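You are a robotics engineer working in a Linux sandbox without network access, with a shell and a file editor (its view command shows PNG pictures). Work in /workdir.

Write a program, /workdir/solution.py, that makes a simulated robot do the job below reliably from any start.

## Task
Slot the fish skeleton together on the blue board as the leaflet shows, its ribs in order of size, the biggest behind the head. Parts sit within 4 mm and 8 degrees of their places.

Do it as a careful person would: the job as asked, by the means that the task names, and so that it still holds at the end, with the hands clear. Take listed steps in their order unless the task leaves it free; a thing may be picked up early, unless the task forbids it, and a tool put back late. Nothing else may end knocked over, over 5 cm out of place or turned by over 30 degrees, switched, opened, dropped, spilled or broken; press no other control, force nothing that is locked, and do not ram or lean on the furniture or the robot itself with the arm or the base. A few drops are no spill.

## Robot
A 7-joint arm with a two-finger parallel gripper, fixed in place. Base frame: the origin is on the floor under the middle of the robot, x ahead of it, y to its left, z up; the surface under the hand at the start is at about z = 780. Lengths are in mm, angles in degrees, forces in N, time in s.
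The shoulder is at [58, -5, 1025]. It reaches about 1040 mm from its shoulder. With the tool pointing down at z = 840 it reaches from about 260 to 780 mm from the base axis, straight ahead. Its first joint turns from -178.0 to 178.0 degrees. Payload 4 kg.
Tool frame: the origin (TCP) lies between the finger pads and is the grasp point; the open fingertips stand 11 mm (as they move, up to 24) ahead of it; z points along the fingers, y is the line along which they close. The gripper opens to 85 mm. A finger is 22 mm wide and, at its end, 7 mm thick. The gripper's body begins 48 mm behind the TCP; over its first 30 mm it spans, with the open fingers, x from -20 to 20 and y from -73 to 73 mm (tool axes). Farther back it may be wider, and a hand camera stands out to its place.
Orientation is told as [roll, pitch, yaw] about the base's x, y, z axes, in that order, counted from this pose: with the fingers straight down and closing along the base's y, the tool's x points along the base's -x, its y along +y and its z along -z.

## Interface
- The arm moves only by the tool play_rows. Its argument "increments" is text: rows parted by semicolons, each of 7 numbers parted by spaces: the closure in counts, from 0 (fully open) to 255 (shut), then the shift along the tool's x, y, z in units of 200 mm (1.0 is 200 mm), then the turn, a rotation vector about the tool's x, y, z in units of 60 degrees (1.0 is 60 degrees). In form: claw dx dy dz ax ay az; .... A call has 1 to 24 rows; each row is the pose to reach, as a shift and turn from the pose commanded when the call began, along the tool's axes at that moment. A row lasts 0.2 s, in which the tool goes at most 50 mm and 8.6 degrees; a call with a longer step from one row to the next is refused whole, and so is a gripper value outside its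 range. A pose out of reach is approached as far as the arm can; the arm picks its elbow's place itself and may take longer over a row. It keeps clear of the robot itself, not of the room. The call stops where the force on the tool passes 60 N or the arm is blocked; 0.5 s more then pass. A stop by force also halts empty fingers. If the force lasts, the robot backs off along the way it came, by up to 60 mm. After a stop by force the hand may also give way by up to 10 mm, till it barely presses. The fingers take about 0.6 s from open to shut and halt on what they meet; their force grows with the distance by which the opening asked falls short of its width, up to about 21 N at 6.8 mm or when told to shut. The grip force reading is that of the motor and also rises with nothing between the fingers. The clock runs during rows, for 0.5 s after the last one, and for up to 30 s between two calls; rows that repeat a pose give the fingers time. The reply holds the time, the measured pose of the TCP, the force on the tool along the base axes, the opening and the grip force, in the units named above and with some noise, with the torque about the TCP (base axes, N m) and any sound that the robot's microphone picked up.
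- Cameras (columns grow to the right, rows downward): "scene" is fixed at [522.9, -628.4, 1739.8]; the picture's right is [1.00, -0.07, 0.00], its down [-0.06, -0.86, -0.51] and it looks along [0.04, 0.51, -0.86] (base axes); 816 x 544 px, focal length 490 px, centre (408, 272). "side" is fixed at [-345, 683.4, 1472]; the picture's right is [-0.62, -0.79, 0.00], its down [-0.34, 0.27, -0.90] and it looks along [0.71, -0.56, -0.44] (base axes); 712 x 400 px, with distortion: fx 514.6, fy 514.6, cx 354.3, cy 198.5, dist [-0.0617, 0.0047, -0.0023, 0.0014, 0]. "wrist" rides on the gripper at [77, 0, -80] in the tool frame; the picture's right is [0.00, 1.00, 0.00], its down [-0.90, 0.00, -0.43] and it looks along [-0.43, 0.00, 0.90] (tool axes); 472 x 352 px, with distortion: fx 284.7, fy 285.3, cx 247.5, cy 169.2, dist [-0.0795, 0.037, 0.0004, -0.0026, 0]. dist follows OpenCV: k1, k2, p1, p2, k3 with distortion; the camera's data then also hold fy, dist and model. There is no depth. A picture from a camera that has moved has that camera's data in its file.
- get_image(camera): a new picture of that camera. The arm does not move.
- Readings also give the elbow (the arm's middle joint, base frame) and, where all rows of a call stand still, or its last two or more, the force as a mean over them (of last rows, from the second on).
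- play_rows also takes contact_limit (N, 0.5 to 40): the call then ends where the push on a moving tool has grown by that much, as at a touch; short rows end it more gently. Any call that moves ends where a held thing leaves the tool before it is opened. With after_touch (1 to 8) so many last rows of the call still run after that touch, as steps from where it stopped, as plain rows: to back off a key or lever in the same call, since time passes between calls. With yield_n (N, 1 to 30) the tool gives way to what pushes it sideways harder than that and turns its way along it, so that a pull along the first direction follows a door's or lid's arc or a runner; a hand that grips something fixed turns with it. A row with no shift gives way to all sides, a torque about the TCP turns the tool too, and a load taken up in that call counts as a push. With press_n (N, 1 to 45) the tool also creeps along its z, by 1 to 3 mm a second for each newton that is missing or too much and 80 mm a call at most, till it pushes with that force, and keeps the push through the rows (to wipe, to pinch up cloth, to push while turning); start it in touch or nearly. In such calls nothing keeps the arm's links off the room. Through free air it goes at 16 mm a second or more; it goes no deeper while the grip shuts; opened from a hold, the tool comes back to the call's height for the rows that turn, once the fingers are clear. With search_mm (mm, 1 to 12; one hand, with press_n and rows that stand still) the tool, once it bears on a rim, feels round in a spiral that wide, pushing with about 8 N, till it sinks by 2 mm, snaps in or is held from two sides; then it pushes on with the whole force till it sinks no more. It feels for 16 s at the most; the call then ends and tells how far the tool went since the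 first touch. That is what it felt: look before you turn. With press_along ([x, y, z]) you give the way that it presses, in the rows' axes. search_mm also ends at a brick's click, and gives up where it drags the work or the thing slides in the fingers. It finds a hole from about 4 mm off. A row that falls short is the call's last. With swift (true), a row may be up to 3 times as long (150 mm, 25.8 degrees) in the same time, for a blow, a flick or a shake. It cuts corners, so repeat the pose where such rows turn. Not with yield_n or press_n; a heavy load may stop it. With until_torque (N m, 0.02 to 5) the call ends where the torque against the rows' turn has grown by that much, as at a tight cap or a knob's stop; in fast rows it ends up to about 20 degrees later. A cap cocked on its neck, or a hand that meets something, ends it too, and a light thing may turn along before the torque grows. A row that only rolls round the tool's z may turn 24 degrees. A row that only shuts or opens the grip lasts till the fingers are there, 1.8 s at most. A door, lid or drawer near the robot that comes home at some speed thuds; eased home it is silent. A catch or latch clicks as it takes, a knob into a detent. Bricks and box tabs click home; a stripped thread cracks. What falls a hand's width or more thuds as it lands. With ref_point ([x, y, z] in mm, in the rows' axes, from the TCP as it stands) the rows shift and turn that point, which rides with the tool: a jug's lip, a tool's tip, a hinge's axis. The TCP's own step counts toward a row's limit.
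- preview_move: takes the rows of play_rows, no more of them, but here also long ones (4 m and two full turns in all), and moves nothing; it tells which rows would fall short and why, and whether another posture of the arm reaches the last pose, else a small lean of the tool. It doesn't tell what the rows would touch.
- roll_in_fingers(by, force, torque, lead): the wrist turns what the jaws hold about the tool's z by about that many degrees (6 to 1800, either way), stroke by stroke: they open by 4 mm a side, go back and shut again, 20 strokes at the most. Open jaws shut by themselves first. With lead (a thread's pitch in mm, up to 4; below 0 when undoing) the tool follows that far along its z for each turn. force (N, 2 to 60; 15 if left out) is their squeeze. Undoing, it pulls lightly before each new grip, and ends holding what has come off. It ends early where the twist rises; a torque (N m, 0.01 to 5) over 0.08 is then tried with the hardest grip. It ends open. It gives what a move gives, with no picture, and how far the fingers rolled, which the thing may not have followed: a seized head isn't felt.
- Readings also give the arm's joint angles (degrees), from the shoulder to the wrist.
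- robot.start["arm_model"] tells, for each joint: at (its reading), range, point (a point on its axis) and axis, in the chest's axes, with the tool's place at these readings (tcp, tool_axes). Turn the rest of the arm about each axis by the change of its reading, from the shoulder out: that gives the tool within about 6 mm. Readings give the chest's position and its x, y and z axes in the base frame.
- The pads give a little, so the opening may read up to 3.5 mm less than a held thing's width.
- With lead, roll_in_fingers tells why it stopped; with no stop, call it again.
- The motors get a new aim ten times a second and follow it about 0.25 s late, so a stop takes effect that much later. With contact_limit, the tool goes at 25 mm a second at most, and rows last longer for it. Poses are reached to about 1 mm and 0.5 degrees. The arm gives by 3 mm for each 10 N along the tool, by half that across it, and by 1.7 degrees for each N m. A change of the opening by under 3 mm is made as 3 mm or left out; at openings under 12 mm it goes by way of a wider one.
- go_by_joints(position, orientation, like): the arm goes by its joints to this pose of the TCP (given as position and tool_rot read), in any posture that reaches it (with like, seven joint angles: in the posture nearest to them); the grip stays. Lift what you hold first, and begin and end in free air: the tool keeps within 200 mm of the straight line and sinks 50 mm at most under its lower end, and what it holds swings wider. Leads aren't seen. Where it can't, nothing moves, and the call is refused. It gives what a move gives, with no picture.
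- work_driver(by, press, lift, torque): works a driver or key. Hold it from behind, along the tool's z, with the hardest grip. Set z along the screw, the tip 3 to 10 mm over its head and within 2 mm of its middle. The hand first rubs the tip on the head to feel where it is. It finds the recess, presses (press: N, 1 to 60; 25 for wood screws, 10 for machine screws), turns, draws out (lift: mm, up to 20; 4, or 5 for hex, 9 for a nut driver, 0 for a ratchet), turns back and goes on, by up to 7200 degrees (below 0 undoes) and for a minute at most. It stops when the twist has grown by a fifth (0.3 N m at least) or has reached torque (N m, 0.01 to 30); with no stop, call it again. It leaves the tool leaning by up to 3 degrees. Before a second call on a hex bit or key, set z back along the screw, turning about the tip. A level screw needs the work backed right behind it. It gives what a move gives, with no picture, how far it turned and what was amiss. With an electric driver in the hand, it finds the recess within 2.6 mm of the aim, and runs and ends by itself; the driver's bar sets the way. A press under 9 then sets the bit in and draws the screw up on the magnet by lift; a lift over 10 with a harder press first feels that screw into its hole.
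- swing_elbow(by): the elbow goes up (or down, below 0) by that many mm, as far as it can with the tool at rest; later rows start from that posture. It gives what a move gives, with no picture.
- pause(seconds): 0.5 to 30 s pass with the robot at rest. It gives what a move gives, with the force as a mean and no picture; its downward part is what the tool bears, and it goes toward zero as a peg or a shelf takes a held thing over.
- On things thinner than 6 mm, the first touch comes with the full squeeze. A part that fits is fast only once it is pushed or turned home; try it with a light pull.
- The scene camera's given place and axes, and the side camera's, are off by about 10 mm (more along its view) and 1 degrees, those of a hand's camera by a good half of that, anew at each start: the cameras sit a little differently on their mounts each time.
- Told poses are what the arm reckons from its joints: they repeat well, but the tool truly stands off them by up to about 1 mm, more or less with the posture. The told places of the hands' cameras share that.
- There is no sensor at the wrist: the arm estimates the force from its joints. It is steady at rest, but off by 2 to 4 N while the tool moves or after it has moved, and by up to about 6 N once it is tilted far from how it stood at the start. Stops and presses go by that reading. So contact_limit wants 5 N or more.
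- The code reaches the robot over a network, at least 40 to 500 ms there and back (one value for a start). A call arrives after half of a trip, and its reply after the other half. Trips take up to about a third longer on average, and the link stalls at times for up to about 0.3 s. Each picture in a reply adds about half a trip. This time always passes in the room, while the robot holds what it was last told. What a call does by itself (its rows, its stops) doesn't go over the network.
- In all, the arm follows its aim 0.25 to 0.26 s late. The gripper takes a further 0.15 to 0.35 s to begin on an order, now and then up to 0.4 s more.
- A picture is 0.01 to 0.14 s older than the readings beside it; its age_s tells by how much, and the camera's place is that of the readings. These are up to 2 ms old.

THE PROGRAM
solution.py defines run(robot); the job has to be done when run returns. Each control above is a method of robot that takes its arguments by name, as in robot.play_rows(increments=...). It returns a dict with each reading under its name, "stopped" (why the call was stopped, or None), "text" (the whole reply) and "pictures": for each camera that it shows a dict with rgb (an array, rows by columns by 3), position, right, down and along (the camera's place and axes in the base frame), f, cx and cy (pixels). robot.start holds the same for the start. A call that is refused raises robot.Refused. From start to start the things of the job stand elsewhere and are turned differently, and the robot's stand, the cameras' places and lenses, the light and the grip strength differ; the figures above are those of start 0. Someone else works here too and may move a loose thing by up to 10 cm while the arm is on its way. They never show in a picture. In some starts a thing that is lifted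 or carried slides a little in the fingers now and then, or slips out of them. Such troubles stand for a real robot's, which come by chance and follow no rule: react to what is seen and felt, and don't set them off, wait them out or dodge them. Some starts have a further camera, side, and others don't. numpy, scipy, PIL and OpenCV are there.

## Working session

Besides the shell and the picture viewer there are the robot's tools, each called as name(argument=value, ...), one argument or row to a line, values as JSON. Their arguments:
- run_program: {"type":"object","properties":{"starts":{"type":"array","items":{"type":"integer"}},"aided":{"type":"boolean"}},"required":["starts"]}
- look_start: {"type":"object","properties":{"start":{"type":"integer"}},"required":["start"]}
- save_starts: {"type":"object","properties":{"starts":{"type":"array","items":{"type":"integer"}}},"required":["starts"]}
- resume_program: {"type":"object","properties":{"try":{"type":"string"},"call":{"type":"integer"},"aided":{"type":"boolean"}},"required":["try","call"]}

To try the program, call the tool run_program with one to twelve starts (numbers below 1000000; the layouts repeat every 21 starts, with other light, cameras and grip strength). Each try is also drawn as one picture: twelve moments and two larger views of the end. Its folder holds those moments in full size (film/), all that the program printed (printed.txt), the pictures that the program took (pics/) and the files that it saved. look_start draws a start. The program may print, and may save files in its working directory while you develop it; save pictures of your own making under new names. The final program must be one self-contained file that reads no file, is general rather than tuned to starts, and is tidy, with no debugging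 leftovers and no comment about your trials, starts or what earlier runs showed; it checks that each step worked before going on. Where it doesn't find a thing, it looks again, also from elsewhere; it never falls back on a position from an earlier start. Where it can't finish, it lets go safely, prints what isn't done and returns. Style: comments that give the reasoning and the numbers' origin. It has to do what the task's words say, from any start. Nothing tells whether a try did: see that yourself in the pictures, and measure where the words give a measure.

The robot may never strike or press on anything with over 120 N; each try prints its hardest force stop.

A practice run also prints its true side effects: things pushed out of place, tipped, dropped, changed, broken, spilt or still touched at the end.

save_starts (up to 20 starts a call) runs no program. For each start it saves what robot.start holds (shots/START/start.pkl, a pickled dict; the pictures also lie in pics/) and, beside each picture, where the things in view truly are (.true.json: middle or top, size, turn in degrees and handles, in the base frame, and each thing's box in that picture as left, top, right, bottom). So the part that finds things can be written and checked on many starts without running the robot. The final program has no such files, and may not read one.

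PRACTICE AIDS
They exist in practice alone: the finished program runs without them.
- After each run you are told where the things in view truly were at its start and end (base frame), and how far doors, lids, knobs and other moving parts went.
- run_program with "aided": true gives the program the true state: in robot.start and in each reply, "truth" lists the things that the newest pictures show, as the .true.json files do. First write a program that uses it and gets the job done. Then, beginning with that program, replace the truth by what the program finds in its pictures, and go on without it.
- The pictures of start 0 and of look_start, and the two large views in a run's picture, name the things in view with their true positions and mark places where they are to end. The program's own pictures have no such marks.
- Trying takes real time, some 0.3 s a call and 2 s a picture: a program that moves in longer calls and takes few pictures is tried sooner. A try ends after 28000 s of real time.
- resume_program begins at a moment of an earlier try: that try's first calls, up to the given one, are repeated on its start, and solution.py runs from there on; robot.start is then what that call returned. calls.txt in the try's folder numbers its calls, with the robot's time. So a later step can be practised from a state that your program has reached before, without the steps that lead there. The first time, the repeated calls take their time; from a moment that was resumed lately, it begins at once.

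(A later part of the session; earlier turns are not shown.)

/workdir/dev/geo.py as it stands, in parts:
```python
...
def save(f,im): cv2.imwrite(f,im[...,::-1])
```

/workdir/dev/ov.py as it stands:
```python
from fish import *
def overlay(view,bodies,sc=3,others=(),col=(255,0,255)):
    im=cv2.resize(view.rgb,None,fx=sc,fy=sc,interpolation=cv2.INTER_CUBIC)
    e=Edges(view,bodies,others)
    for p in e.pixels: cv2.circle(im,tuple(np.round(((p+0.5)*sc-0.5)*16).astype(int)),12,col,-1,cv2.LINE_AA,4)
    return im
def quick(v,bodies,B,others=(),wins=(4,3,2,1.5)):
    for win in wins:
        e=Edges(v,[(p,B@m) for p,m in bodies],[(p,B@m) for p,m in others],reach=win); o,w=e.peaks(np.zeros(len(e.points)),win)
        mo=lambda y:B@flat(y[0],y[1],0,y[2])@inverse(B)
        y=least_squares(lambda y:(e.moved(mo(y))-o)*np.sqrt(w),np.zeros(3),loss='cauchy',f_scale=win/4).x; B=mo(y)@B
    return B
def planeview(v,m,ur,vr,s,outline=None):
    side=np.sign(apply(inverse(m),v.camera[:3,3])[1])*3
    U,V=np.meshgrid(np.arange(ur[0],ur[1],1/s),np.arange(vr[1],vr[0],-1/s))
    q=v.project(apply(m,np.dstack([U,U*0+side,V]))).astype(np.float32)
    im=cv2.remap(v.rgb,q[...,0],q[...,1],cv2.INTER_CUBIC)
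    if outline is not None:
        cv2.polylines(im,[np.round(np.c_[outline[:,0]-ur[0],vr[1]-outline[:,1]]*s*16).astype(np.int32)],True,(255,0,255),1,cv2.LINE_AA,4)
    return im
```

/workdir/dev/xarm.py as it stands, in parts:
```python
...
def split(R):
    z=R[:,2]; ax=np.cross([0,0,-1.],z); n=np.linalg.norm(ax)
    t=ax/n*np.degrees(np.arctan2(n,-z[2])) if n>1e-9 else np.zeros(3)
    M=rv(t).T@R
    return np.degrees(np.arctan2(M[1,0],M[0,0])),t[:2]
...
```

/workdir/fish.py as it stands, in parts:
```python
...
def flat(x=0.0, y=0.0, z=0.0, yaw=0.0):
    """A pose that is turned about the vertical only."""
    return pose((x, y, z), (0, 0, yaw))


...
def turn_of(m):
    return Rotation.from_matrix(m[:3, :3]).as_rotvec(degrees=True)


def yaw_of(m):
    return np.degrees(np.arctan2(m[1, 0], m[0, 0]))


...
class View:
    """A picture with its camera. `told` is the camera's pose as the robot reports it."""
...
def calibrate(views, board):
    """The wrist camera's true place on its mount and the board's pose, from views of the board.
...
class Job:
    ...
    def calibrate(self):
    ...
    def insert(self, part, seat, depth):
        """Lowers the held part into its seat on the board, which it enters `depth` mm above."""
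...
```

run_program(
  starts=[2],
  aided=true,
)

```text
start 2: the program crashed; ended at 156 s after 60 calls; force stops 0; side effects: fs stand2 is still touched; picture: runs/010_start2/film.png
truly, at the start (base frame, mm): fish backbone middle [843.0, 16.0, 838.0], turned -86.0 degrees; fish rib middle [561.0, 394.0, 833.0], turned -64.0 degrees; fish rib middle [577.0, 360.0, 855.0], turned -64.0 degrees; fish rib middle [594.0, 326.0, 819.0], turned -64.0 degrees; fish rib middle [611.0, 292.0, 842.0], turned -64.0 degrees; fish rib middle [628.0, 258.0, 828.0], turned -64.0 degrees; forked prop middle [648.0, 403.0, 829.0], turned -64.0 degrees; plywood seaweed middle [685.0, 326.0, 821.0], turned -64.0 degrees; fish rib middle [513.0, -337.0, 846.0], turned -54.0 degrees; fish rib middle [535.0, -368.0, 823.0], turned -54.0 degrees; fish rib middle [557.0, -399.0, 851.0], turned -54.0 degrees; fish rib middle [579.0, -429.0, 837.0], turned -54.0 degrees; forked prop middle [586.0, -299.0, 829.0], turned -54.0 degrees; plywood seaweed middle [636.0, -368.0, 821.0], turned -54.0 degrees; blue display board middle [682.0, 0.0, 789.0], turned -90.0 degrees
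truly, at the end (base frame, mm): fish backbone middle [843.0, 16.0, 838.0], turned -86.0 degrees; fish rib middle [560.0, 394.0, 833.0], turned -64.0 degrees; fish rib middle [577.0, 360.0, 855.0], turned -64.0 degrees; fish rib middle [594.0, 326.0, 819.0], turned -64.0 degrees; fish rib middle [611.0, 292.0, 842.0], turned -64.0 degrees; fish rib middle [628.0, 258.0, 828.0], turned -64.0 degrees; plywood seaweed middle [685.0, 327.0, 821.0], turned -64.0 degrees; fish rib middle [512.0, -337.0, 846.0], turned -54.0 degrees; fish rib middle [534.0, -367.0, 823.0], turned -54.0 degrees; fish rib middle [557.0, -398.0, 851.0], turned -54.0 degrees; fish rib middle [579.0, -429.0, 837.0], turned -54.0 degrees; forked prop middle [687.0, -158.0, 842.0], turned -89.0 degrees; plywood seaweed middle [636.0, -367.0, 821.0], turned -54.0 degrees; blue display board middle [682.0, 0.0, 789.0], turned -90.0 degrees; grooved strip middle [843.0, 11.0, 789.0], turned -86.0 degrees; slotted block middle [572.0, -364.0, 789.0], turned -54.0 degrees
[2 10s] (-5.10, 23.50, 0.90, 57.60, -0.20, 98.70, 0.50)
[20 51s] calibrated [-4.69  2.69  2.49] [-0.22  0.61 -1.54] [682.03  -0.96 797.04] 90.81 1.00
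[22 57s] identify ((strip, 0.79), (strip, 0.92))
[24 62s] identify ((block of 5 ribs, 0.54), (block of 5 ribs, 0.63), (block of 4 ribs, 0.57), (block of 4 ribs, 0.80))
[30 76s] identify ((block of 5 ribs, 0.47), (block of 5 ribs, 0.73))
[34 85s] [[ 636.  251.    0.  301.  491.  652.  791.  909. 1010.]
 [1414. 1114.  866.  625.  422.  239.   99.    0.   73.]
 [ 212.    0.  253.  431.  565.  687.  790.  883.  972.]
 [ 666.  457.  284.  112.    0.   85.  125.  151.  170.]
 [ 911.  692.  515.  318.  146.    0.  100.  152.  193.]
 [   0.  277.  447.  577.  693.  791.  872.  951. 1019.]
 [1189.  978.  733.  516.  355.  240.  135.   62.    0.]
 [ 609.  367.   97.    0.  154.  239.  319.  394.  464.]
 [ 789.  610.  448.  307.  179.   50.    0.  117.  182.]]
[34 85s] grip prop (0, 0.00, 35.01)
[36 90s] pick look [1.22 0.71 0.  ] 0.81
[39 96s] gripped 5.90 (-2.50, 1.50, 0.50)
[42 102s] place look [-0.8   2.21  0.  ] 0.97
[43 104s] hover [-0.15  0.19 15.66]
[44 106s] entered [-0.05  0.29 14.16] (-2.60, 1.70, -1.40) True
[45 112s] searched [-0.77 -1.41  0.66] (-1.50, 2.10, -0.40) time_s: 111.9
[47 115s] grip prop (0, 0.00, 41.53)
[49 120s] pick look [ 0.95  0.83 -0.  ] 0.91
[52 125s] gripped 5.90 (-0.80, 1.50, 0.20)
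[55 131s] place look [0.28 2.5  0.  ] 0.46
[56 133s] hover [-0.28  0.52 15.56]
[57 135s] entered [-0.39  0.32 13.76] (-2.00, 3.20, -0.70) True
[58 152s] searched [-2.33 -0.13 12.76] (0.10, 2.90, 5.30) time_s: 152.2
[59 154s] pushed [-2.35 -0.22 13.16] (-2.90, 1.30, -0.80) True
[60 156s] pressed [-1.92 -0.32 13.06] (-6.50, 1.80, 10.30)
real time 193 s, cpu 9 s
Traceback (most recent call last):
  File "/workdir/dev/wrap.py", line 23, in run
    try: (main or fish.run)(spy)
         ~~~~~~~~~~~~~~~~~~^^^^^
  File "/workdir/fish.py", line 1039, in run
    Job(robot).run()
    ~~~~~~~~~~~~~~^^
  File "/workdir/fish.py", line 1029, in run
    self.insert(part, seat, depth)
    ~~~~~~~~~~~^^^^^^^^^^^^^^^^^^^
  File "/workdir/fish.py", line 994, in insert
    raise Trouble("the %s didn't go home" % part.name)
fish.Trouble: the prop didn't go home
```

```bash
cd /workdir; wc -l src/*.py fish.py; cat > dev/c1.py <<'E'
import sys; sys.path.insert(0,'/workdir'); sys.path.insert(0,'/workdir/dev')
from ov import *
import pickle, geo
np.set_printoptions(precision=2,suppress=True,linewidth=200)
L=pickle.load(open('runs/010_start2/log.pkl','rb'))
pics=[(n,o['pictures']['wrist']) for n,k,kw,o in L if k=='get_image']
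print([n for n,p in pics])
B=flat(682,0,798,90)
for sel in (range(3,9),range(0,9)):
    m,p,q=calibrate([View(pics[i][1]) for i in sel],B); print(m[:3,3],turn_of(m),p[:3,3],yaw_of(p),q)
for n,k,kw,o in L:
    if n in (44,45,58): print(n,[l[:400] for l in o['text'].split('\n') if not l.startswith(('pos','tool','wrist','mom','width','grip','joint','elbow','chest','time'))])
geo.save('pics/a.png',np.vstack([np.hstack([pics[i][1]['rgb'] for i in r]) for r in ((0,1,2,9),(-4,-3,-2,-1))]))
E
python3 dev/c1.py
```

```text
    52 src/00_head.py
   111 src/10_shape.py
    67 src/20_kit.py
   201 src/30_view.py
   175 src/40_arm.py
   183 src/50_find.py
   250 src/60_job.py
  1039 fish.py
  2078 total
[4, 6, 8, 10, 12, 14, 16, 18, 20, 22, 24, 26, 28, 30, 32, 34, 36, 42, 49, 55]
[-4.47  2.71  2.49] [-0.21  0.57 -1.42] [682.04  -0.97 797.02] 90.67931695091458 0.945859872611465
[-2.99  2.68  3.24] [-0.16  0.3  -0.68] [682.41  -0.98 796.05] 89.8861243283879 0.945859872611465
44 ["stopped in row 5: the force on the tool changed by as much as was asked; the commanded pose now lies on the row's line, as far along as the tool got"]
45 ['mean force: [-3.47, 2.13, 4.38]', 'the tool went since the first touch: [-0.7, -2.0, -13.1]', 'stopped in row 3: it sank and bears again, or is held from two sides; the commanded pose is now the measured one']
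58 ['mean force: [-1.87, 1.46, 5.01]', 'the tool went since the first touch: [-2.7, -1.1, -0.9]']
```

View /workdir/pics/a.png

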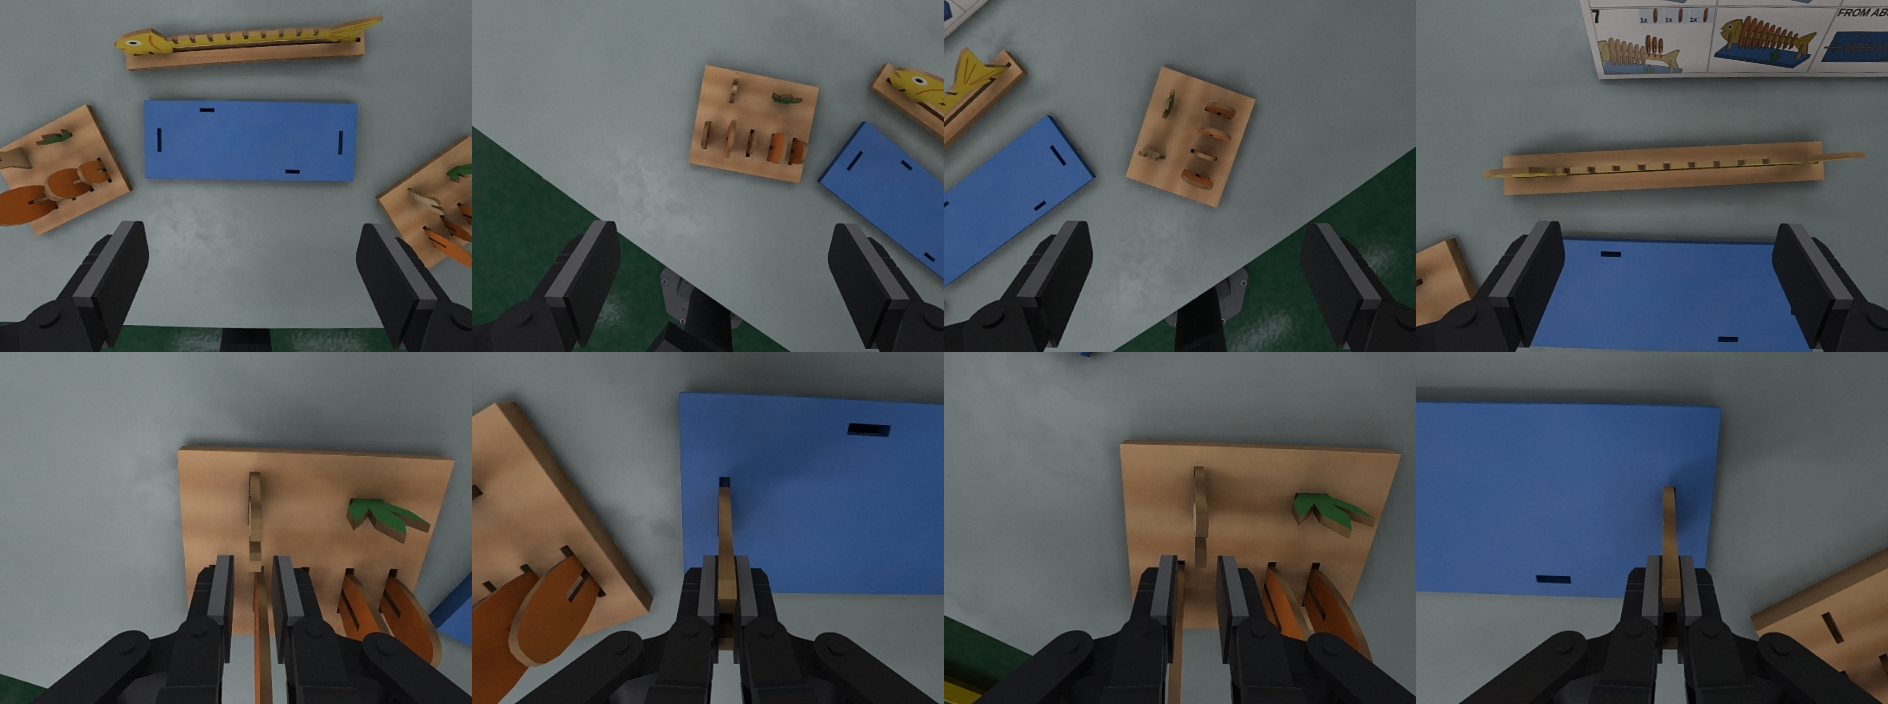

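```bash
cd /workdir && ls && ls src dev runs && wc -l src/*.py && cat build.sh && cat src/00_head.py src/10_shape.py src/20_kit.py
```

```text
build.sh
dev
fish.py
mont.py
pics
runs
shots
solution.py
src
start0
tab.py
dev:
__pycache__
c1.py
cal0.py
cal3.pkl
geo.py
m1.py
m2.py
m3.py
m4.py
m5.py
ov.py
solution_dev.py
tw.py
wrap.py
xarm.py

runs:
002_start1
004_start0
005_start3
006_start3
007_start2
007_start3
008_start3
009_start3
010_start2

src:
00_head.py
10_shape.py
20_kit.py
30_view.py
40_arm.py
50_find.py
60_job.py
   52 src/00_head.py
  111 src/10_shape.py
   67 src/20_kit.py
  201 src/30_view.py
  175 src/40_arm.py
  183 src/50_find.py
  250 src/60_job.py
 1039 total
#!/bin/bash
cd /workdir; cat src/*.py > fish.py
"""Slots the plywood fish skeleton together on its blue board."""
import cv2
import numpy as np
from scipy.ndimage import gaussian_filter1d, map_coordinates
from scipy.optimize import least_squares, linear_sum_assignment
from scipy.spatial import cKDTree
from scipy.spatial.transform import Rotation


# ---------------------------------------------------------------- poses (4 x 4, mm, degrees)

def pose(shift=(0, 0, 0), turn=(0, 0, 0)):
    """A pose from a shift and a rotation vector."""
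    m = np.eye(4)
    m[:3, :3] = cv2.Rodrigues(np.radians(np.asarray(turn, float)))[0]
    m[:3, 3] = shift
    return m


def flat(x=0.0, y=0.0, z=0.0, yaw=0.0):
    """A pose that is turned about the vertical only."""
    return pose((x, y, z), (0, 0, yaw))


def raised(m, height):
    return flat(z=height) @ m


def inverse(m):
    return np.linalg.inv(m)


def apply(m, points):
    return np.asarray(points, float) @ m[:3, :3].T + m[:3, 3]


def turn_of(m):
    return Rotation.from_matrix(m[:3, :3]).as_rotvec(degrees=True)


def yaw_of(m):
    return np.degrees(np.arctan2(m[1, 0], m[0, 0]))


def wrap(angle):
    return (angle + 180.0) % 360.0 - 180.0


def length(v):
    return np.linalg.norm(v, axis=-1)


# ---------------------------------------------------------------- shapes

BLUE, YELLOW, ORANGE, WOOD, GREEN, TABLE, OTHER = range(7)


class Plate:
    """A flat thing: an outline and its slots in the x-y plane, `thick` along z.

    `frame` carries that plane into the thing's own frame, in which z is up.
    """

    def __init__(self, rings, thick, face, rim, frame):
        self.thick, self.face, self.rim, self.frame = thick, face, rim, frame
        turned = []
        for k, ring in enumerate(rings):
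            ring = np.array(ring, float)
            # The material lies to the left of every edge.
            anticlockwise = cv2.contourArea(ring.astype(np.float32), True) > 0
            turned.append(ring if anticlockwise == (k == 0) else ring[::-1])
        self.outline = turned[0]
        self.a = np.vstack(turned)
        self.b = np.vstack([np.roll(ring, -1, 0) for ring in turned])
        step = self.b - self.a
        self.out = np.c_[step[:, 1], -step[:, 0]] / length(step)[:, None]
        self.low = np.r_[self.outline.min(0), -thick / 2]
        self.high = np.r_[self.outline.max(0), thick / 2]
        self.edges = self._edges([len(ring) for ring in turned])

    def _edges(self, sizes):
        """Rows of (start, end, normal of one face, normal of the other) for every edge."""
        rows, first, half = [], 0, self.thick / 2
        for k, size in enumerate(sizes):
            for i in range(first, first + size):
                a, b, out = self.a[i], self.b[i], np.r_[self.out[i], 0]
                before = np.r_[self.out[first + (i - first - 1) % size], 0]
                for side in (1, -1) if k == 0 else (1,):    # slots are blind
                    rows.append([[*a, side * half], [*b, side * half], [0, 0, side], out])
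                if k == 0:
                    rows.append([[*a, -half], [*a, half], before, out])
            first += size
        return np.array(rows, float)

    def inside(self, points):
        """Whether points of the plane lie within the outline (even-odd rule)."""
        a, b = self.outline, np.roll(self.outline, -1, 0)
        x, y = points[:, :1], points[:, 1:2]
        rise = np.where(b[:, 1] == a[:, 1], 1e-9, b[:, 1] - a[:, 1])
        crossed = ((a[:, 1] > y) != (b[:, 1] > y)) & (
            x < a[:, 0] + (y - a[:, 1]) * (b[:, 0] - a[:, 0]) / rise)
        return crossed.sum(1) % 2 == 1

    def distance(self, points):
        """How far points (in the plate's axes) are from it."""
        a, step = self.outline, np.roll(self.outline, -1, 0) - self.outline
        off = points[:, None, :2] - a
        along = np.clip((off * step).sum(2) / (step ** 2).sum(1), 0, 1)
        beside = length(off - along[..., None] * step).min(1) * ~self.inside(points)
        return np.hypot(beside, np.maximum(np.abs(points[:, 2]) - self.thick / 2, 0))

    def rim_points(self, spacing=4.0):
        """Points along the outline of both faces, in the thing's own frame."""
        ring = np.vstack([np.linspace(a, b, int(length(b - a) / spacing) + 1, endpoint=False)
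                          for a, b in zip(self.outline, np.roll(self.outline, -1, 0))])
        return apply(self.frame, np.vstack([np.c_[ring, np.full(len(ring), side * self.thick / 2)]
                                            for side in (1, -1)]))

    def hit(self, eye, rays):
        """How far along each ray (in the plate's axes) it is met, and whether on a face."""
        rays = np.where(np.abs(rays) < 1e-9, 1e-9, rays)
        t0, t1 = (self.low - eye) / rays, (self.high - eye) / rays
        enter, leave = np.minimum(t0, t1).max(1), np.maximum(t0, t1).min(1)
        depth, on_face = np.full(len(rays), np.inf), np.zeros(len(rays), bool)
        near = np.flatnonzero((enter <= leave) & (leave > 0))
        if len(near):
            d = rays[near]
            t = np.minimum(t0[near, 2], t1[near, 2])
            face = np.where(self.inside(eye[:2] + t[:, None] * d[:, :2]) & (t > 0), t, np.inf)
            n = len(self.outline)
            a, step, out = self.a[:n], self.b[:n] - self.a[:n], self.out[:n]
            facing = d[:, :2] @ out.T
            t = ((a - eye[:2]) * out).sum(1) / np.minimum(facing, -1e-9)
            along = (((eye[:2] - a) * step).sum(1) + t * (d[:, :2] @ step.T)) / (step ** 2).sum(1)
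            met = ((facing < 0) & (t > 0) & (along >= 0) & (along <= 1)
                   & (np.abs(eye[2] + t * d[:, 2:]) <= self.thick / 2))
            rim = np.where(met, t, np.inf).min(1)
            depth[near], on_face[near] = np.minimum(face, rim), face < rim
        return depth, on_face


def box(x, y, size_x, size_y):
    return [(x + i * size_x / 2, y + j * size_y / 2) for i, j in ((-1, -1), (1, -1), (1, 1), (-1, 1))]


def mirrored(half):
    """A symmetric outline from its right half, given from the bottom up."""
    return half + [(-x, y) for x, y in half[::-1] if x > 0]


def cast(bodies, eye, rays):
    """Depth, index of the body and colour that each ray meets first; bodies are (plate, pose)."""
    depth = np.full(len(rays), np.inf)
    which, colour = np.full(len(rays), -1), np.full(len(rays), TABLE)
    for k, (plate, place) in enumerate(bodies):
        back = inverse(place @ plate.frame)
        t, on_face = plate.hit(apply(back, eye), rays @ back[:3, :3].T)
        nearer = t < depth
        depth[nearer], which[nearer] = t[nearer], k
        colour[nearer] = np.where(on_face[nearer], plate.face, plate.rim)
    return depth, which, colour


# ---------------------------------------------------------------- the kit
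# All sizes were measured on the parts in close-up pictures. A base's frame lies in the middle
# of its top, x along it; a part's frame lies in the middle of its foot, x across its face.

PLY = 6.0           # thickness of every part
SLOT = 6.6          # width of every slot
BASE_HEIGHT = 18.0  # of the board, the blocks and the strip
SLOT_DEPTH = 13.0   # of the slots in them
TABLE_Z = 780.0     # from the robot's description
BASE_Z = TABLE_Z + BASE_HEIGHT


def base_plate(size, slots, colour):
    return Plate([box(0, 0, *size)] + slots, BASE_HEIGHT, colour, colour, flat(z=-BASE_HEIGHT / 2))


def part_plate(outline, colour):
    return Plate([outline], PLY, colour, WOOD, pose(turn=(90, 0, 0)))


def rib_plate(height, width):
    """An ellipse with two flat feet, slotted up to its middle."""
    angles = np.radians(np.arange(-60, 91, 15))
    side = [(width / 2 * np.cos(a), height / 2 * (1 + np.sin(a))) for a in angles]
    side[-1] = (0, height)
    slot = [(SLOT / 2, height / 2), (SLOT / 2, 4), (SLOT / 2 + 2.5, 0), (10.8, 0)]
    return part_plate(mirrored(slot + side), ORANGE)


PROP = part_plate(mirrored([(18.5, 0), (20, 1.5), (20, 21), (13, 52), (14.3, 84), (11.5, 89),
                            (5.8, 89), (3.3, 85), (3.3, 68.5)]), WOOD)
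WEED = part_plate(mirrored([(10.5, 0), (12, 1.5), (12, 18), (22, 34), (24, 56), (6, 33),
                            (8, 55), (0, 72)]), GREEN)
RIBS = [rib_plate(140 - 9 * k, 58 - 3 * k) for k in range(9)]
BOARD_SLOTS = np.array([(-158, 0, 0), (158, 0, 0), (-75, 52, 0), (75, -52, 0)], float)
BOARD = base_plate((370, 136), [box(x, y, SLOT, 41) for x, y, _ in BOARD_SLOTS[:2]]
                   + [box(x, y, 25, SLOT) for x, y, _ in BOARD_SLOTS[2:]], BLUE)
FORK_Z = 68.5                               # the bottom of a prop's fork over its foot
NOTCH_Z = 26.0                              # the top of a notch over the backbone's foot
NOTCH_X = 158.0                             # the backbone's notches and the board's end slots
RIB_X = -106.0 + 27.0 * np.arange(9)        # the backbone's slots, from the head back
SPINE_Z = 52.0                              # the backbone's middle line over its foot


def spine_plate():
    half = SLOT / 2
    top = [(x + dx, z) for x in RIB_X[::-1] for dx, z in (
        (half + 1.5, 14), (half, 11.5), (half, 0), (-half, 0), (-half, 11.5), (-half - 1.5, 14))]
    head = [(-118, 14), (-120, 30), (-128, 54), (-150, 50), (-174, 38.5), (-190, 24.5),
            (-202.5, 5), (-184.5, -3), (-201.5, -12.5), (-190, -28), (-176, -39), (-163, -45.2),
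            (-NOTCH_X - half, -42.5), (-NOTCH_X - half, -26), (-NOTCH_X + half, -26),
            (-NOTCH_X + half, -47.5), (-153.2, -50), (-140, -52), (-127.5, -52), (-120, -31),
            (-118, -14)]
    tail = [(124, -14), (153.2, -34.8), (NOTCH_X - half, -32.5), (NOTCH_X - half, -26),
            (NOTCH_X + half, -26), (NOTCH_X + half, -37.5), (162.8, -40), (182, -52), (194.6, -52),
            (176.5, 0), (194.6, 52), (182, 52), (124, 14)]
    return part_plate([(x, z + SPINE_Z) for x, z in top + head + tail], YELLOW)


SPINE = spine_plate()
STRIP = base_plate((410, 50), [box(0, 0, 390, SLOT)], WOOD)


def block_plate(count):
    ribs = [box(38 * (k - (count - 1) / 2), -32, SLOT, 47.6) for k in range(count)]
    return base_plate((200, 170), ribs + [box(-45, 50, SLOT, 41), box(40, 50, 25, SLOT)], WOOD)
```

```bash
cd /workdir && cat src/30_view.py src/40_arm.py
```

```text
# ---------------------------------------------------------------- pictures

def colours_of(rgb):
    """The colour class of each pixel, from log ratios that shade and exposure leave alone."""
    light = np.log(cv2.GaussianBlur(rgb.astype(np.float32), (0, 0), 0.7) + 6)
    tint = np.dstack([light[..., 0] - light[..., 1], light[..., 1] - light[..., 2]])
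    # The grey table fills most of every picture and gives the white balance.
    grey = (length(tint) < 0.22) & (light[..., 1] > np.log(70))
    level = np.log(140)
    if grey.mean() > 0.02:
        tint, level = tint - np.median(tint[grey], 0), np.median(light[..., 1][grey])
    hue, strength = np.degrees(np.arctan2(tint[..., 1], tint[..., 0])), length(tint)
    # Measured tints: blue (-0.33, -0.43), yellow (0.26, 0.95), orange (0.68, 0.85),
    # wood (0.34, 0.32), green (-0.45, 0.65). The limits lie halfway between them.
    return np.select(
        [light.max(2) < level - 1.3, strength < 0.22, (hue > -160) & (hue < -95),
         (hue > 100) & (hue < 145), (hue > 66) & (hue <= 100) & (strength > 0.55),
         (hue > 25) & (hue <= 66) & (tint[..., 0] > 0.56), (hue > 15) & (hue <= 80)],
        [OTHER, TABLE, BLUE, GREEN, YELLOW, ORANGE, WOOD], OTHER)


class View:
    """A picture with its camera. `told` is the camera's pose as the robot reports it."""

    def __init__(self, picture, mount=None):
        self.rgb = picture["rgb"]
        self.size = np.array(self.rgb.shape[1::-1])
        self.focal = np.array([picture["f"], picture.get("fy", picture["f"])])
        self.centre = np.array([picture["cx"], picture["cy"]])
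        self.dist = np.array(picture.get("dist", np.zeros(5)), float)
        self.told = np.eye(4)
        axes = np.column_stack([picture[k] for k in ("right", "down", "along")])
        self.told[:3, :3] = Rotation.from_matrix(axes).as_matrix()
        self.told[:3, 3] = picture["position"]
        self.camera = self.told if mount is None else self.told @ mount
        self.hand = []      # the fingers, which hide things
        self.colours = colours_of(self.rgb)

    def project(self, points, camera=None):
        p = apply(inverse(self.camera if camera is None else camera), points)
        z = np.maximum(p[..., 2], 1e-3)
        # Far outside the picture the lens model folds back, so points are held short of that.
        x, y = np.clip(p[..., 0] / z, -2, 2), np.clip(p[..., 1] / z, -2, 2)
        k1, k2, p1, p2, k3 = self.dist
        r2 = x * x + y * y
        gain = 1 + r2 * (k1 + r2 * (k2 + r2 * k3))
        bent = [x * gain + 2 * p1 * x * y + p2 * (r2 + 2 * x * x),
                y * gain + p1 * (r2 + 2 * y * y) + 2 * p2 * x * y]
        return np.stack(bent, -1) * self.focal + self.centre

    def rays(self, pixels):
        """Directions, in the base frame, in which pixels look."""
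        unit = (np.asarray(pixels, float) - self.centre) / self.focal
        xy = cv2.undistortPoints(unit[:, None], np.eye(3), self.dist)[:, 0] if len(unit) else unit
        return np.c_[xy, np.ones(len(xy))] @ self.camera[:3, :3].T

    def within(self, pixels, margin=0):
        return ((pixels >= margin) & (pixels <= self.size - 1 - margin)).all(-1)

    def colours_at(self, points):
        """The colour seen at points of the base frame; OTHER where they can't be seen."""
        eye, pixels = self.camera[:3, 3], self.project(points)
        seen = self.within(pixels)
        seen[seen] = np.isinf(cast(self.hand, eye, points[seen] - eye)[0])
        column, row = np.round(np.where(seen[:, None], pixels, 0)).astype(int).T
        return np.where(seen, self.colours[row, column], OTHER)

    def pixels_around(self, points, step=1):
        """A grid of pixels over the box in which the points appear."""
        pixels = self.project(points)
        low = np.clip(pixels.min(0), 0, self.size).astype(int)
        high = np.clip(pixels.max(0) + 1, 0, self.size).astype(int)
        return np.mgrid[low[0]:high[0]:step, low[1]:high[1]:step].reshape(2, -1).T


class Edges:
    """Points on the edges of some bodies that a view can see, with the picture across each."""

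    STEP = 0.25     # px between samples across an edge

    def __init__(self, view, bodies, others=(), reach=3.0):
        self.view, self.reach = view, reach
        eye = view.camera[:3, 3]
        points, ways, owner = [], [], []
        for k, (plate, place) in enumerate(bodies):
            m = place @ plate.frame
            a, b = apply(m, plate.edges[:, 0]), apply(m, plate.edges[:, 1])
            faces = plate.edges[:, 2:] @ m[:3, :3].T
            facing = (np.einsum("nfi,ni->nf", faces, eye - a) > 0).sum(1)
            # A shallow bend between two visible faces leaves no line in the picture.
            shown = (facing == 1) | ((facing == 2) & ((faces[:, 0] * faces[:, 1]).sum(1) < 0.6))
            a, b = a[shown], b[shown]
            span = np.minimum(length(view.project(a) - view.project(b)), 2 * view.size[0])
            for p, q, count in zip(a, b, np.round(span / 3).astype(int)):
                points.append(p + (np.arange(count)[:, None] + 0.5) / max(count, 1) * (q - p))
                ways.append(np.tile((q - p) / length(q - p), (count, 1)))
                owner.append(np.full(count, k))
        points, ways, owner = np.vstack(points), np.vstack(ways), np.concatenate(owner)
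        pixels = view.project(points)
        keep = np.flatnonzero(view.within(pixels, 3) & (points[:, 2] > TABLE_Z + 1))
        distance = length(points[keep] - eye)
        depth = cast([*bodies, *others, *view.hand], eye, (points[keep] - eye) / distance[:, None])[0]
        keep = keep[depth > distance - 0.5]
        points, pixels, owner = points[keep], pixels[keep], owner[keep]
        along = view.project(points + 0.1 * ways[keep]) - pixels
        along /= np.maximum(length(along), 1e-9)[:, None]
        normals = along[:, ::-1] * [1, -1]
        # Two edges under 3 px apart blur into one that lies where neither does.
        keep = np.ones(len(points), bool)
        i, j = cKDTree(pixels).query_pairs(3.5, output_type="ndarray").T
        for p, q in ((i, j), (j, i)):
            apart = np.abs(((pixels[q] - pixels[p]) * normals[p]).sum(1))
            keep[p[(apart > 0.7) & (apart < 3.0)]] = False
        self.points, self.pixels, self.normals = points[keep], pixels[keep], normals[keep]
        self.owner = owner[keep]
        self.slope = self._slopes(along[keep])

    def _slopes(self, along):
        """How fast the colour changes across each edge, from -reach to reach."""
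        self.offsets = np.arange(-self.reach - 1, self.reach + 1.01, self.STEP)
        at = (self.pixels[:, None, None] + self.offsets[:, None, None] * self.normals[:, None, None]
              + np.arange(-1.5, 2)[:, None] * along[:, None, None])
        image = self.view.rgb.astype(np.float32)
        colour = np.stack([map_coordinates(image[..., c], [at[..., 1], at[..., 0]], order=1,
                                           mode="nearest").mean(2) for c in range(3)], -1)
        return length(gaussian_filter1d(colour, 0.6 / self.STEP, axis=1, order=1)) / self.STEP

    def peaks(self, expected, window):
        """The strongest edge within `window` px of where each is expected, and its weight."""
        s = self.slope
        is_peak = (s[:, 1:-1] >= s[:, :-2]) & (s[:, 1:-1] > s[:, 2:])
        away = np.abs(self.offsets[1:-1] - expected[:, None])
        merit = np.where(is_peak & (away <= window), s[:, 1:-1] / (1 + (away / window) ** 2), 0)
        rows, k = np.arange(len(s)), merit.argmax(1) + 1
        before, top, after = s[rows, k - 1], s[rows, k], s[rows, k + 1]
        shift = 0.5 * (after - before) / np.maximum(2 * top - before - after, 1e-9)
        # Grain and wood figure stay under 4 levels a pixel; edges from 15 on are fully trusted.
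        weight = np.clip((top - 4) / 11, 0, 1) * (merit.max(1, initial=0) > 0)
        return self.offsets[k] + np.clip(shift, -1, 1) * self.STEP, weight

    def moved(self, motion=np.eye(4), camera=None):
        """How far the points go across their edges when the bodies move or the camera does."""
        pixels = self.view.project(apply(motion, self.points), camera)
        return ((pixels - self.pixels) * self.normals).sum(1)


def fit(view, bodies, others, centre, axes, doubt, reach):
    """The motion of the bodies that lays their edges on the picture's, and how well it does.

    `axes` picks the free ones of x, y, z and the three turns in the frame `centre`; `doubt` is
    how far off each may be (mm, degrees), `reach` how far to search (px). How well is the share
    of the visible edge points that have an edge of the picture within 0.7 px.
    """
    doubt = np.asarray(doubt, float)

    def motion(values):
        six = np.zeros(6)
        six[list(axes)] = values
        return centre @ pose(six[:3], six[3:]) @ inverse(centre)

    def edges_at(values, px):
        return Edges(view, [(p, motion(values) @ m) for p, m in bodies], others, px)

    values = np.zeros(len(axes))
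    edges = edges_at(values, reach)
    if len(edges.points) < 8:
        return np.eye(4), 0.0
    if reach > 2:
        values = _best_on_grid(edges, motion, doubt)
    for window in (2.0, 1.5, 1.2):
        edges = edges_at(values, window)
        if len(edges.points) < 8:
            return np.eye(4), 0.0
        found, weight = edges.peaks(np.zeros(len(edges.points)), window)
        undo = inverse(motion(values))
        # Neighbouring points err together, so each counts as good to 0.7 px only.
        values = least_squares(
            lambda v: np.r_[(edges.moved(motion(v) @ undo) - found) * np.sqrt(weight), 0.7 * v / doubt],
            values, loss="soft_l1", f_scale=0.3, max_nfev=12).x
    miss = np.abs(edges.moved(motion(values) @ undo) - found)
    return motion(values), float(np.mean((miss < 0.7) & (weight > 0)))


def _best_on_grid(edges, motion, doubt):
    """Tries all motions within the doubt at once, so that no edge is taken for its neighbour."""
    pick = slice(None, None, len(edges.points) // 400 + 1)
    rate = np.array([edges.moved(motion(0.1 * e)) for e in np.eye(len(doubt))])[:, pick] * 10
    merit = gaussian_filter1d(np.minimum(edges.slope[pick], 18), 0.5 / Edges.STEP, axis=1)
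    merit[:, [0, -1]] = 0
    ticks = []
    for limit, px in zip(doubt, np.percentile(np.abs(rate), 80, axis=1)):
        count = int(min(limit * px, edges.reach) / 1.1)
        ticks.append(np.arange(-count, count + 1) * 1.1 / max(px, 1e-6))
    grid = np.stack(np.meshgrid(*ticks), -1).reshape(-1, len(doubt))
    rows, score = np.arange(len(merit)), []
    for chunk in np.array_split(grid, len(grid) // 2000 + 1):
        at = np.round((chunk @ rate - edges.offsets[0]) / Edges.STEP).astype(int)
        score.append(merit[rows, np.clip(at, 0, merit.shape[1] - 1)].mean(1))
    return grid[np.argmax(np.concatenate(score) * (1 - 0.03 * length(grid / doubt)))]


# ---------------------------------------------------------------- the arm

DOWN = pose(turn=(180, 0, 0))       # fingers down, camera on the far side: joint 7 is at 0
TOOL_AT_ZERO = np.diag([-1.0, 1.0, -1.0])
CAMERA_AT = np.array([77.0, 0.0, -80.0])            # in the tool's frame, from the description
CAMERA_ALONG = np.array([-0.43, 0.0, 0.903])
TIP = 24.0                          # the nearly shut fingertips stand this far ahead of the TCP
FULLY_OPEN = 85.0


class Trouble(Exception):
    """A step didn't go as planned; the text says what was seen or felt."""


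def finger_bodies(tool, opening):
    """Pads and linkages, as measured in pictures of the hand."""
    inner = opening / 2
    tip = TIP - 13 * (opening / FULLY_OPEN) ** 2.5
    across = pose(turn=np.full(3, 120 / np.sqrt(3)))    # outline in the tool's y-z plane
    pad = [(inner, tip), (inner + 7, tip), (inner + 12.5, tip - 6), (inner + 12.5, tip - 38),
           (inner, tip - 38)]
    linkage = [(inner, tip - 38), (inner + 12.5, tip - 38), (inner + 30, tip - 45),
               (inner + 35, tip - 52), (61 + 0.28 * inner, -66 - 0.4 * inner), (36, -100), (0, -100),
               (0, -48)]
    return [(Plate([[(side * y, z) for y, z in ring]], thick, OTHER, OTHER, across), tool)
            for side in (1, -1) for ring, thick in ((pad, 22), (linkage, 36))]


def hand_bodies(tool, opening):
    """The whole hand: fingers, gripper base with its cable box, camera and wrist module."""
    along = pose(turn=(90, 0, 0))
    blocks = ((box(-8, -191, 92, 216), 76), (box(68, -100, 60, 36), 30), (box(40, -150, 80, 36), 100))
    return finger_bodies(tool, opening) + [
        (Plate([ring], thick, OTHER, OTHER, along), tool) for ring, thick in blocks]


def heading_and_lean(tool):
    """Splits an orientation into a turn about the vertical and a lean about a level axis."""
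    axis = np.cross([0, 0, -1.0], tool[:3, 2])
    lean = axis / max(length(axis), 1e-9) * np.degrees(np.arctan2(length(axis), -tool[2, 2]))
    return yaw_of(pose(turn=-lean) @ tool), lean


def tool_pose(position, heading, lean=(0, 0, 0)):
    return pose(position, lean) @ flat(yaw=heading) @ DOWN


class Arm:
    """Moves to poses in the base frame and keeps the newest readings."""

    def __init__(self, robot):
        self.robot = robot
        model = robot.start["arm_model"]
        joints = np.array(model["point"]) + robot.start["chest position"]
        tcp = np.array(model["tcp"]) + robot.start["chest position"]
        self.shoulder = np.r_[joints[0, :2], joints[1, 2]]
        self.hand_length = length(joints[5] - tcp)
        # 4 mm short of the stretched arm, where the elbow still bends by 12 degrees.
        self.span = length(joints[3] - joints[1]) + length(joints[5] - joints[3]) - 4
        self.claw = 0
        self._read(robot.start, known=False)

    def _read(self, reply, known):
        """Keeps a reply, and the estimate of the commanded pose from which rows count.

        Each move lands about 0.5 mm off at random, so the commanded pose is carried along and
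        only drawn towards the readings; after a stop it is taken from them anew.
        """
        self.reply, self.width = reply, reply["width"]
        self.tool = pose(reply["position"])
        self.tool[:3, :3] = Rotation.from_euler("xyz", reply["tool_rot"], degrees=True).as_matrix() @ TOOL_AT_ZERO
        error = inverse(self.aim) @ self.tool if known else None
        if not known or length(error[:3, 3]) > 6:
            self.aim, self.readings = self.tool, 1
        else:
            self.readings = min(self.readings + 1, 8)
            self.aim = self.aim @ pose(error[:3, 3] / self.readings, turn_of(error) / self.readings)
        return reply

    def azimuth(self, position):
        return np.degrees(np.arctan2(position[1] - self.shoulder[1], position[0] - self.shoulder[0]))

    def outward_lean(self, position, angle):
        return apply(flat(yaw=self.azimuth(position)), (0, -angle, 0))

    def overreach(self, tool):
        """How far the wrist would lie beyond the arm's span."""
        return length(apply(tool, (0, 0, -self.hand_length)) - self.shoulder) - self.span

    def within_reach(self, tool):
        """The pose, leaning outwards about the TCP just as far as the arm needs."""
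        position = tool[:3, 3].copy()
        for _ in range(40):
            if self.overreach(tool) < 0.05:
                break
            angle = max(self.overreach(tool) / 5.5, 0.02)   # a degree brings the wrist 5.4 mm at most
            tool = pose(position, self.outward_lean(position, angle)) @ pose(-position) @ tool
        return tool

    def rows_to(self, start, goal, step):
        """Poses along the straight line, turning the way that keeps joint 7 off its ends."""
        (h0, lean0), (h1, lean1) = heading_and_lean(start), heading_and_lean(goal)
        p0, p1 = start[:3, 3], goal[:3, 3]
        h0 = self.azimuth(p0) + wrap(h0 - self.azimuth(p0))
        h1 = self.azimuth(p1) + wrap(h1 - self.azimuth(p1))
        count = int(max(length(p1 - p0) / step, np.hypot(h1 - h0, length(lean1 - lean0)) / 6)) + 1
        while True:
            rows = [self.within_reach(tool_pose(p0 + u * (p1 - p0), h0 + u * (h1 - h0),
                                                lean0 + u * (lean1 - lean0)))
                    for u in np.linspace(0, 1, count + 1)]
            if count > 200 or all(length(turn_of(inverse(a) @ b)) < 7.5 for a, b in zip(rows, rows[1:])):
                return rows[1:]
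            count += count // 3 + 1

    def play(self, rows, **options):
        """Runs poses as rows; tells whether all of them ran."""
        for first in range(0, len(rows), 24):
            steps = [inverse(self.aim) @ row for row in rows[first:first + 24]]
            text = "; ".join("%d " % self.claw + " ".join(
                "%.6f" % v for v in np.r_[s[:3, 3] / 200, turn_of(s) / 60]) for s in steps)
            reply = self.robot.play_rows(increments=text, **options)
            self.aim = self.aim @ steps[-1]
            ran = not reply["stopped"] and "out of reach" not in reply["text"]
            self._read(reply, known=ran and "press_n" not in options)
            if not ran:
                return False
        return True

    def move(self, *goals, step=40.0, opening=None):
        """Goes through the goals in free air and comes to rest at the last."""
        if opening is not None:
            self.claw = self.claw_for(opening)
        rows = [self.aim]
        for goal in goals:
            rows += self.rows_to(rows[-1], goal, step)
        # One more row lets the arm, which follows 0.25 s late, stand before a picture.
        if not self.play(rows[1:] + rows[-1:]):
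            raise Trouble("the arm stopped on its way: %s" % (self.reply["stopped"] or "out of reach"))

    def travel(self, goal, height, opening=None):
        """Rises to the height, crosses over and comes down to the goal."""
        self.move(raised(self.aim, max(height - self.aim[2, 3], 0)),
                  raised(goal, max(height - goal[2, 3], 0)), goal, opening=opening)

    def feel(self, goal, step, limit):
        """Creeps to the goal; tells whether it got there without a touch of `limit` N."""
        return self.play(self.rows_to(self.aim, goal, step), contact_limit=limit)

    @staticmethod
    def claw_for(opening):
        """Counts for an opening: 220 gives 11.2 mm, and each count less 0.345 mm more."""
        return 255 if opening == 0 else int(np.clip(round(220 - (opening - 11.2) / 0.345), 0, 255))

    def grip(self, opening):
        self.claw = self.claw_for(opening)
        self.play([self.aim] * 2)

    def take_posture(self):
        """Brings the elbow on top and joint 7 to its middle, from where all the table is in reach."""
        azimuth = self.azimuth(self.tool[:3, 3])
        position = apply(flat(*self.shoulder[:2], yaw=azimuth), (480, 0, TABLE_Z + 370))
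        self.play([self.aim @ pose((0, 0, -k * 30)) for k in (1, 2, 3)])
        reply = self.robot.go_by_joints(position=position.tolist(), orientation=[0, 0, wrap(azimuth + 180)],
                                        like=[azimuth, 25, 0, 65, 0, 90, 0])
        self._read(reply, known=False)

    def looking_at(self, target, distance, heading, lean=(0, 0, 0)):
        """The pose from which the wrist camera has the target in its middle."""
        for _ in range(4):
            turned = tool_pose((0, 0, 0), heading, lean)
            tool = self.within_reach(pose(target - apply(turned, CAMERA_AT + distance * CAMERA_ALONG)) @ turned)
            heading, lean = heading_and_lean(tool)
        return tool
```

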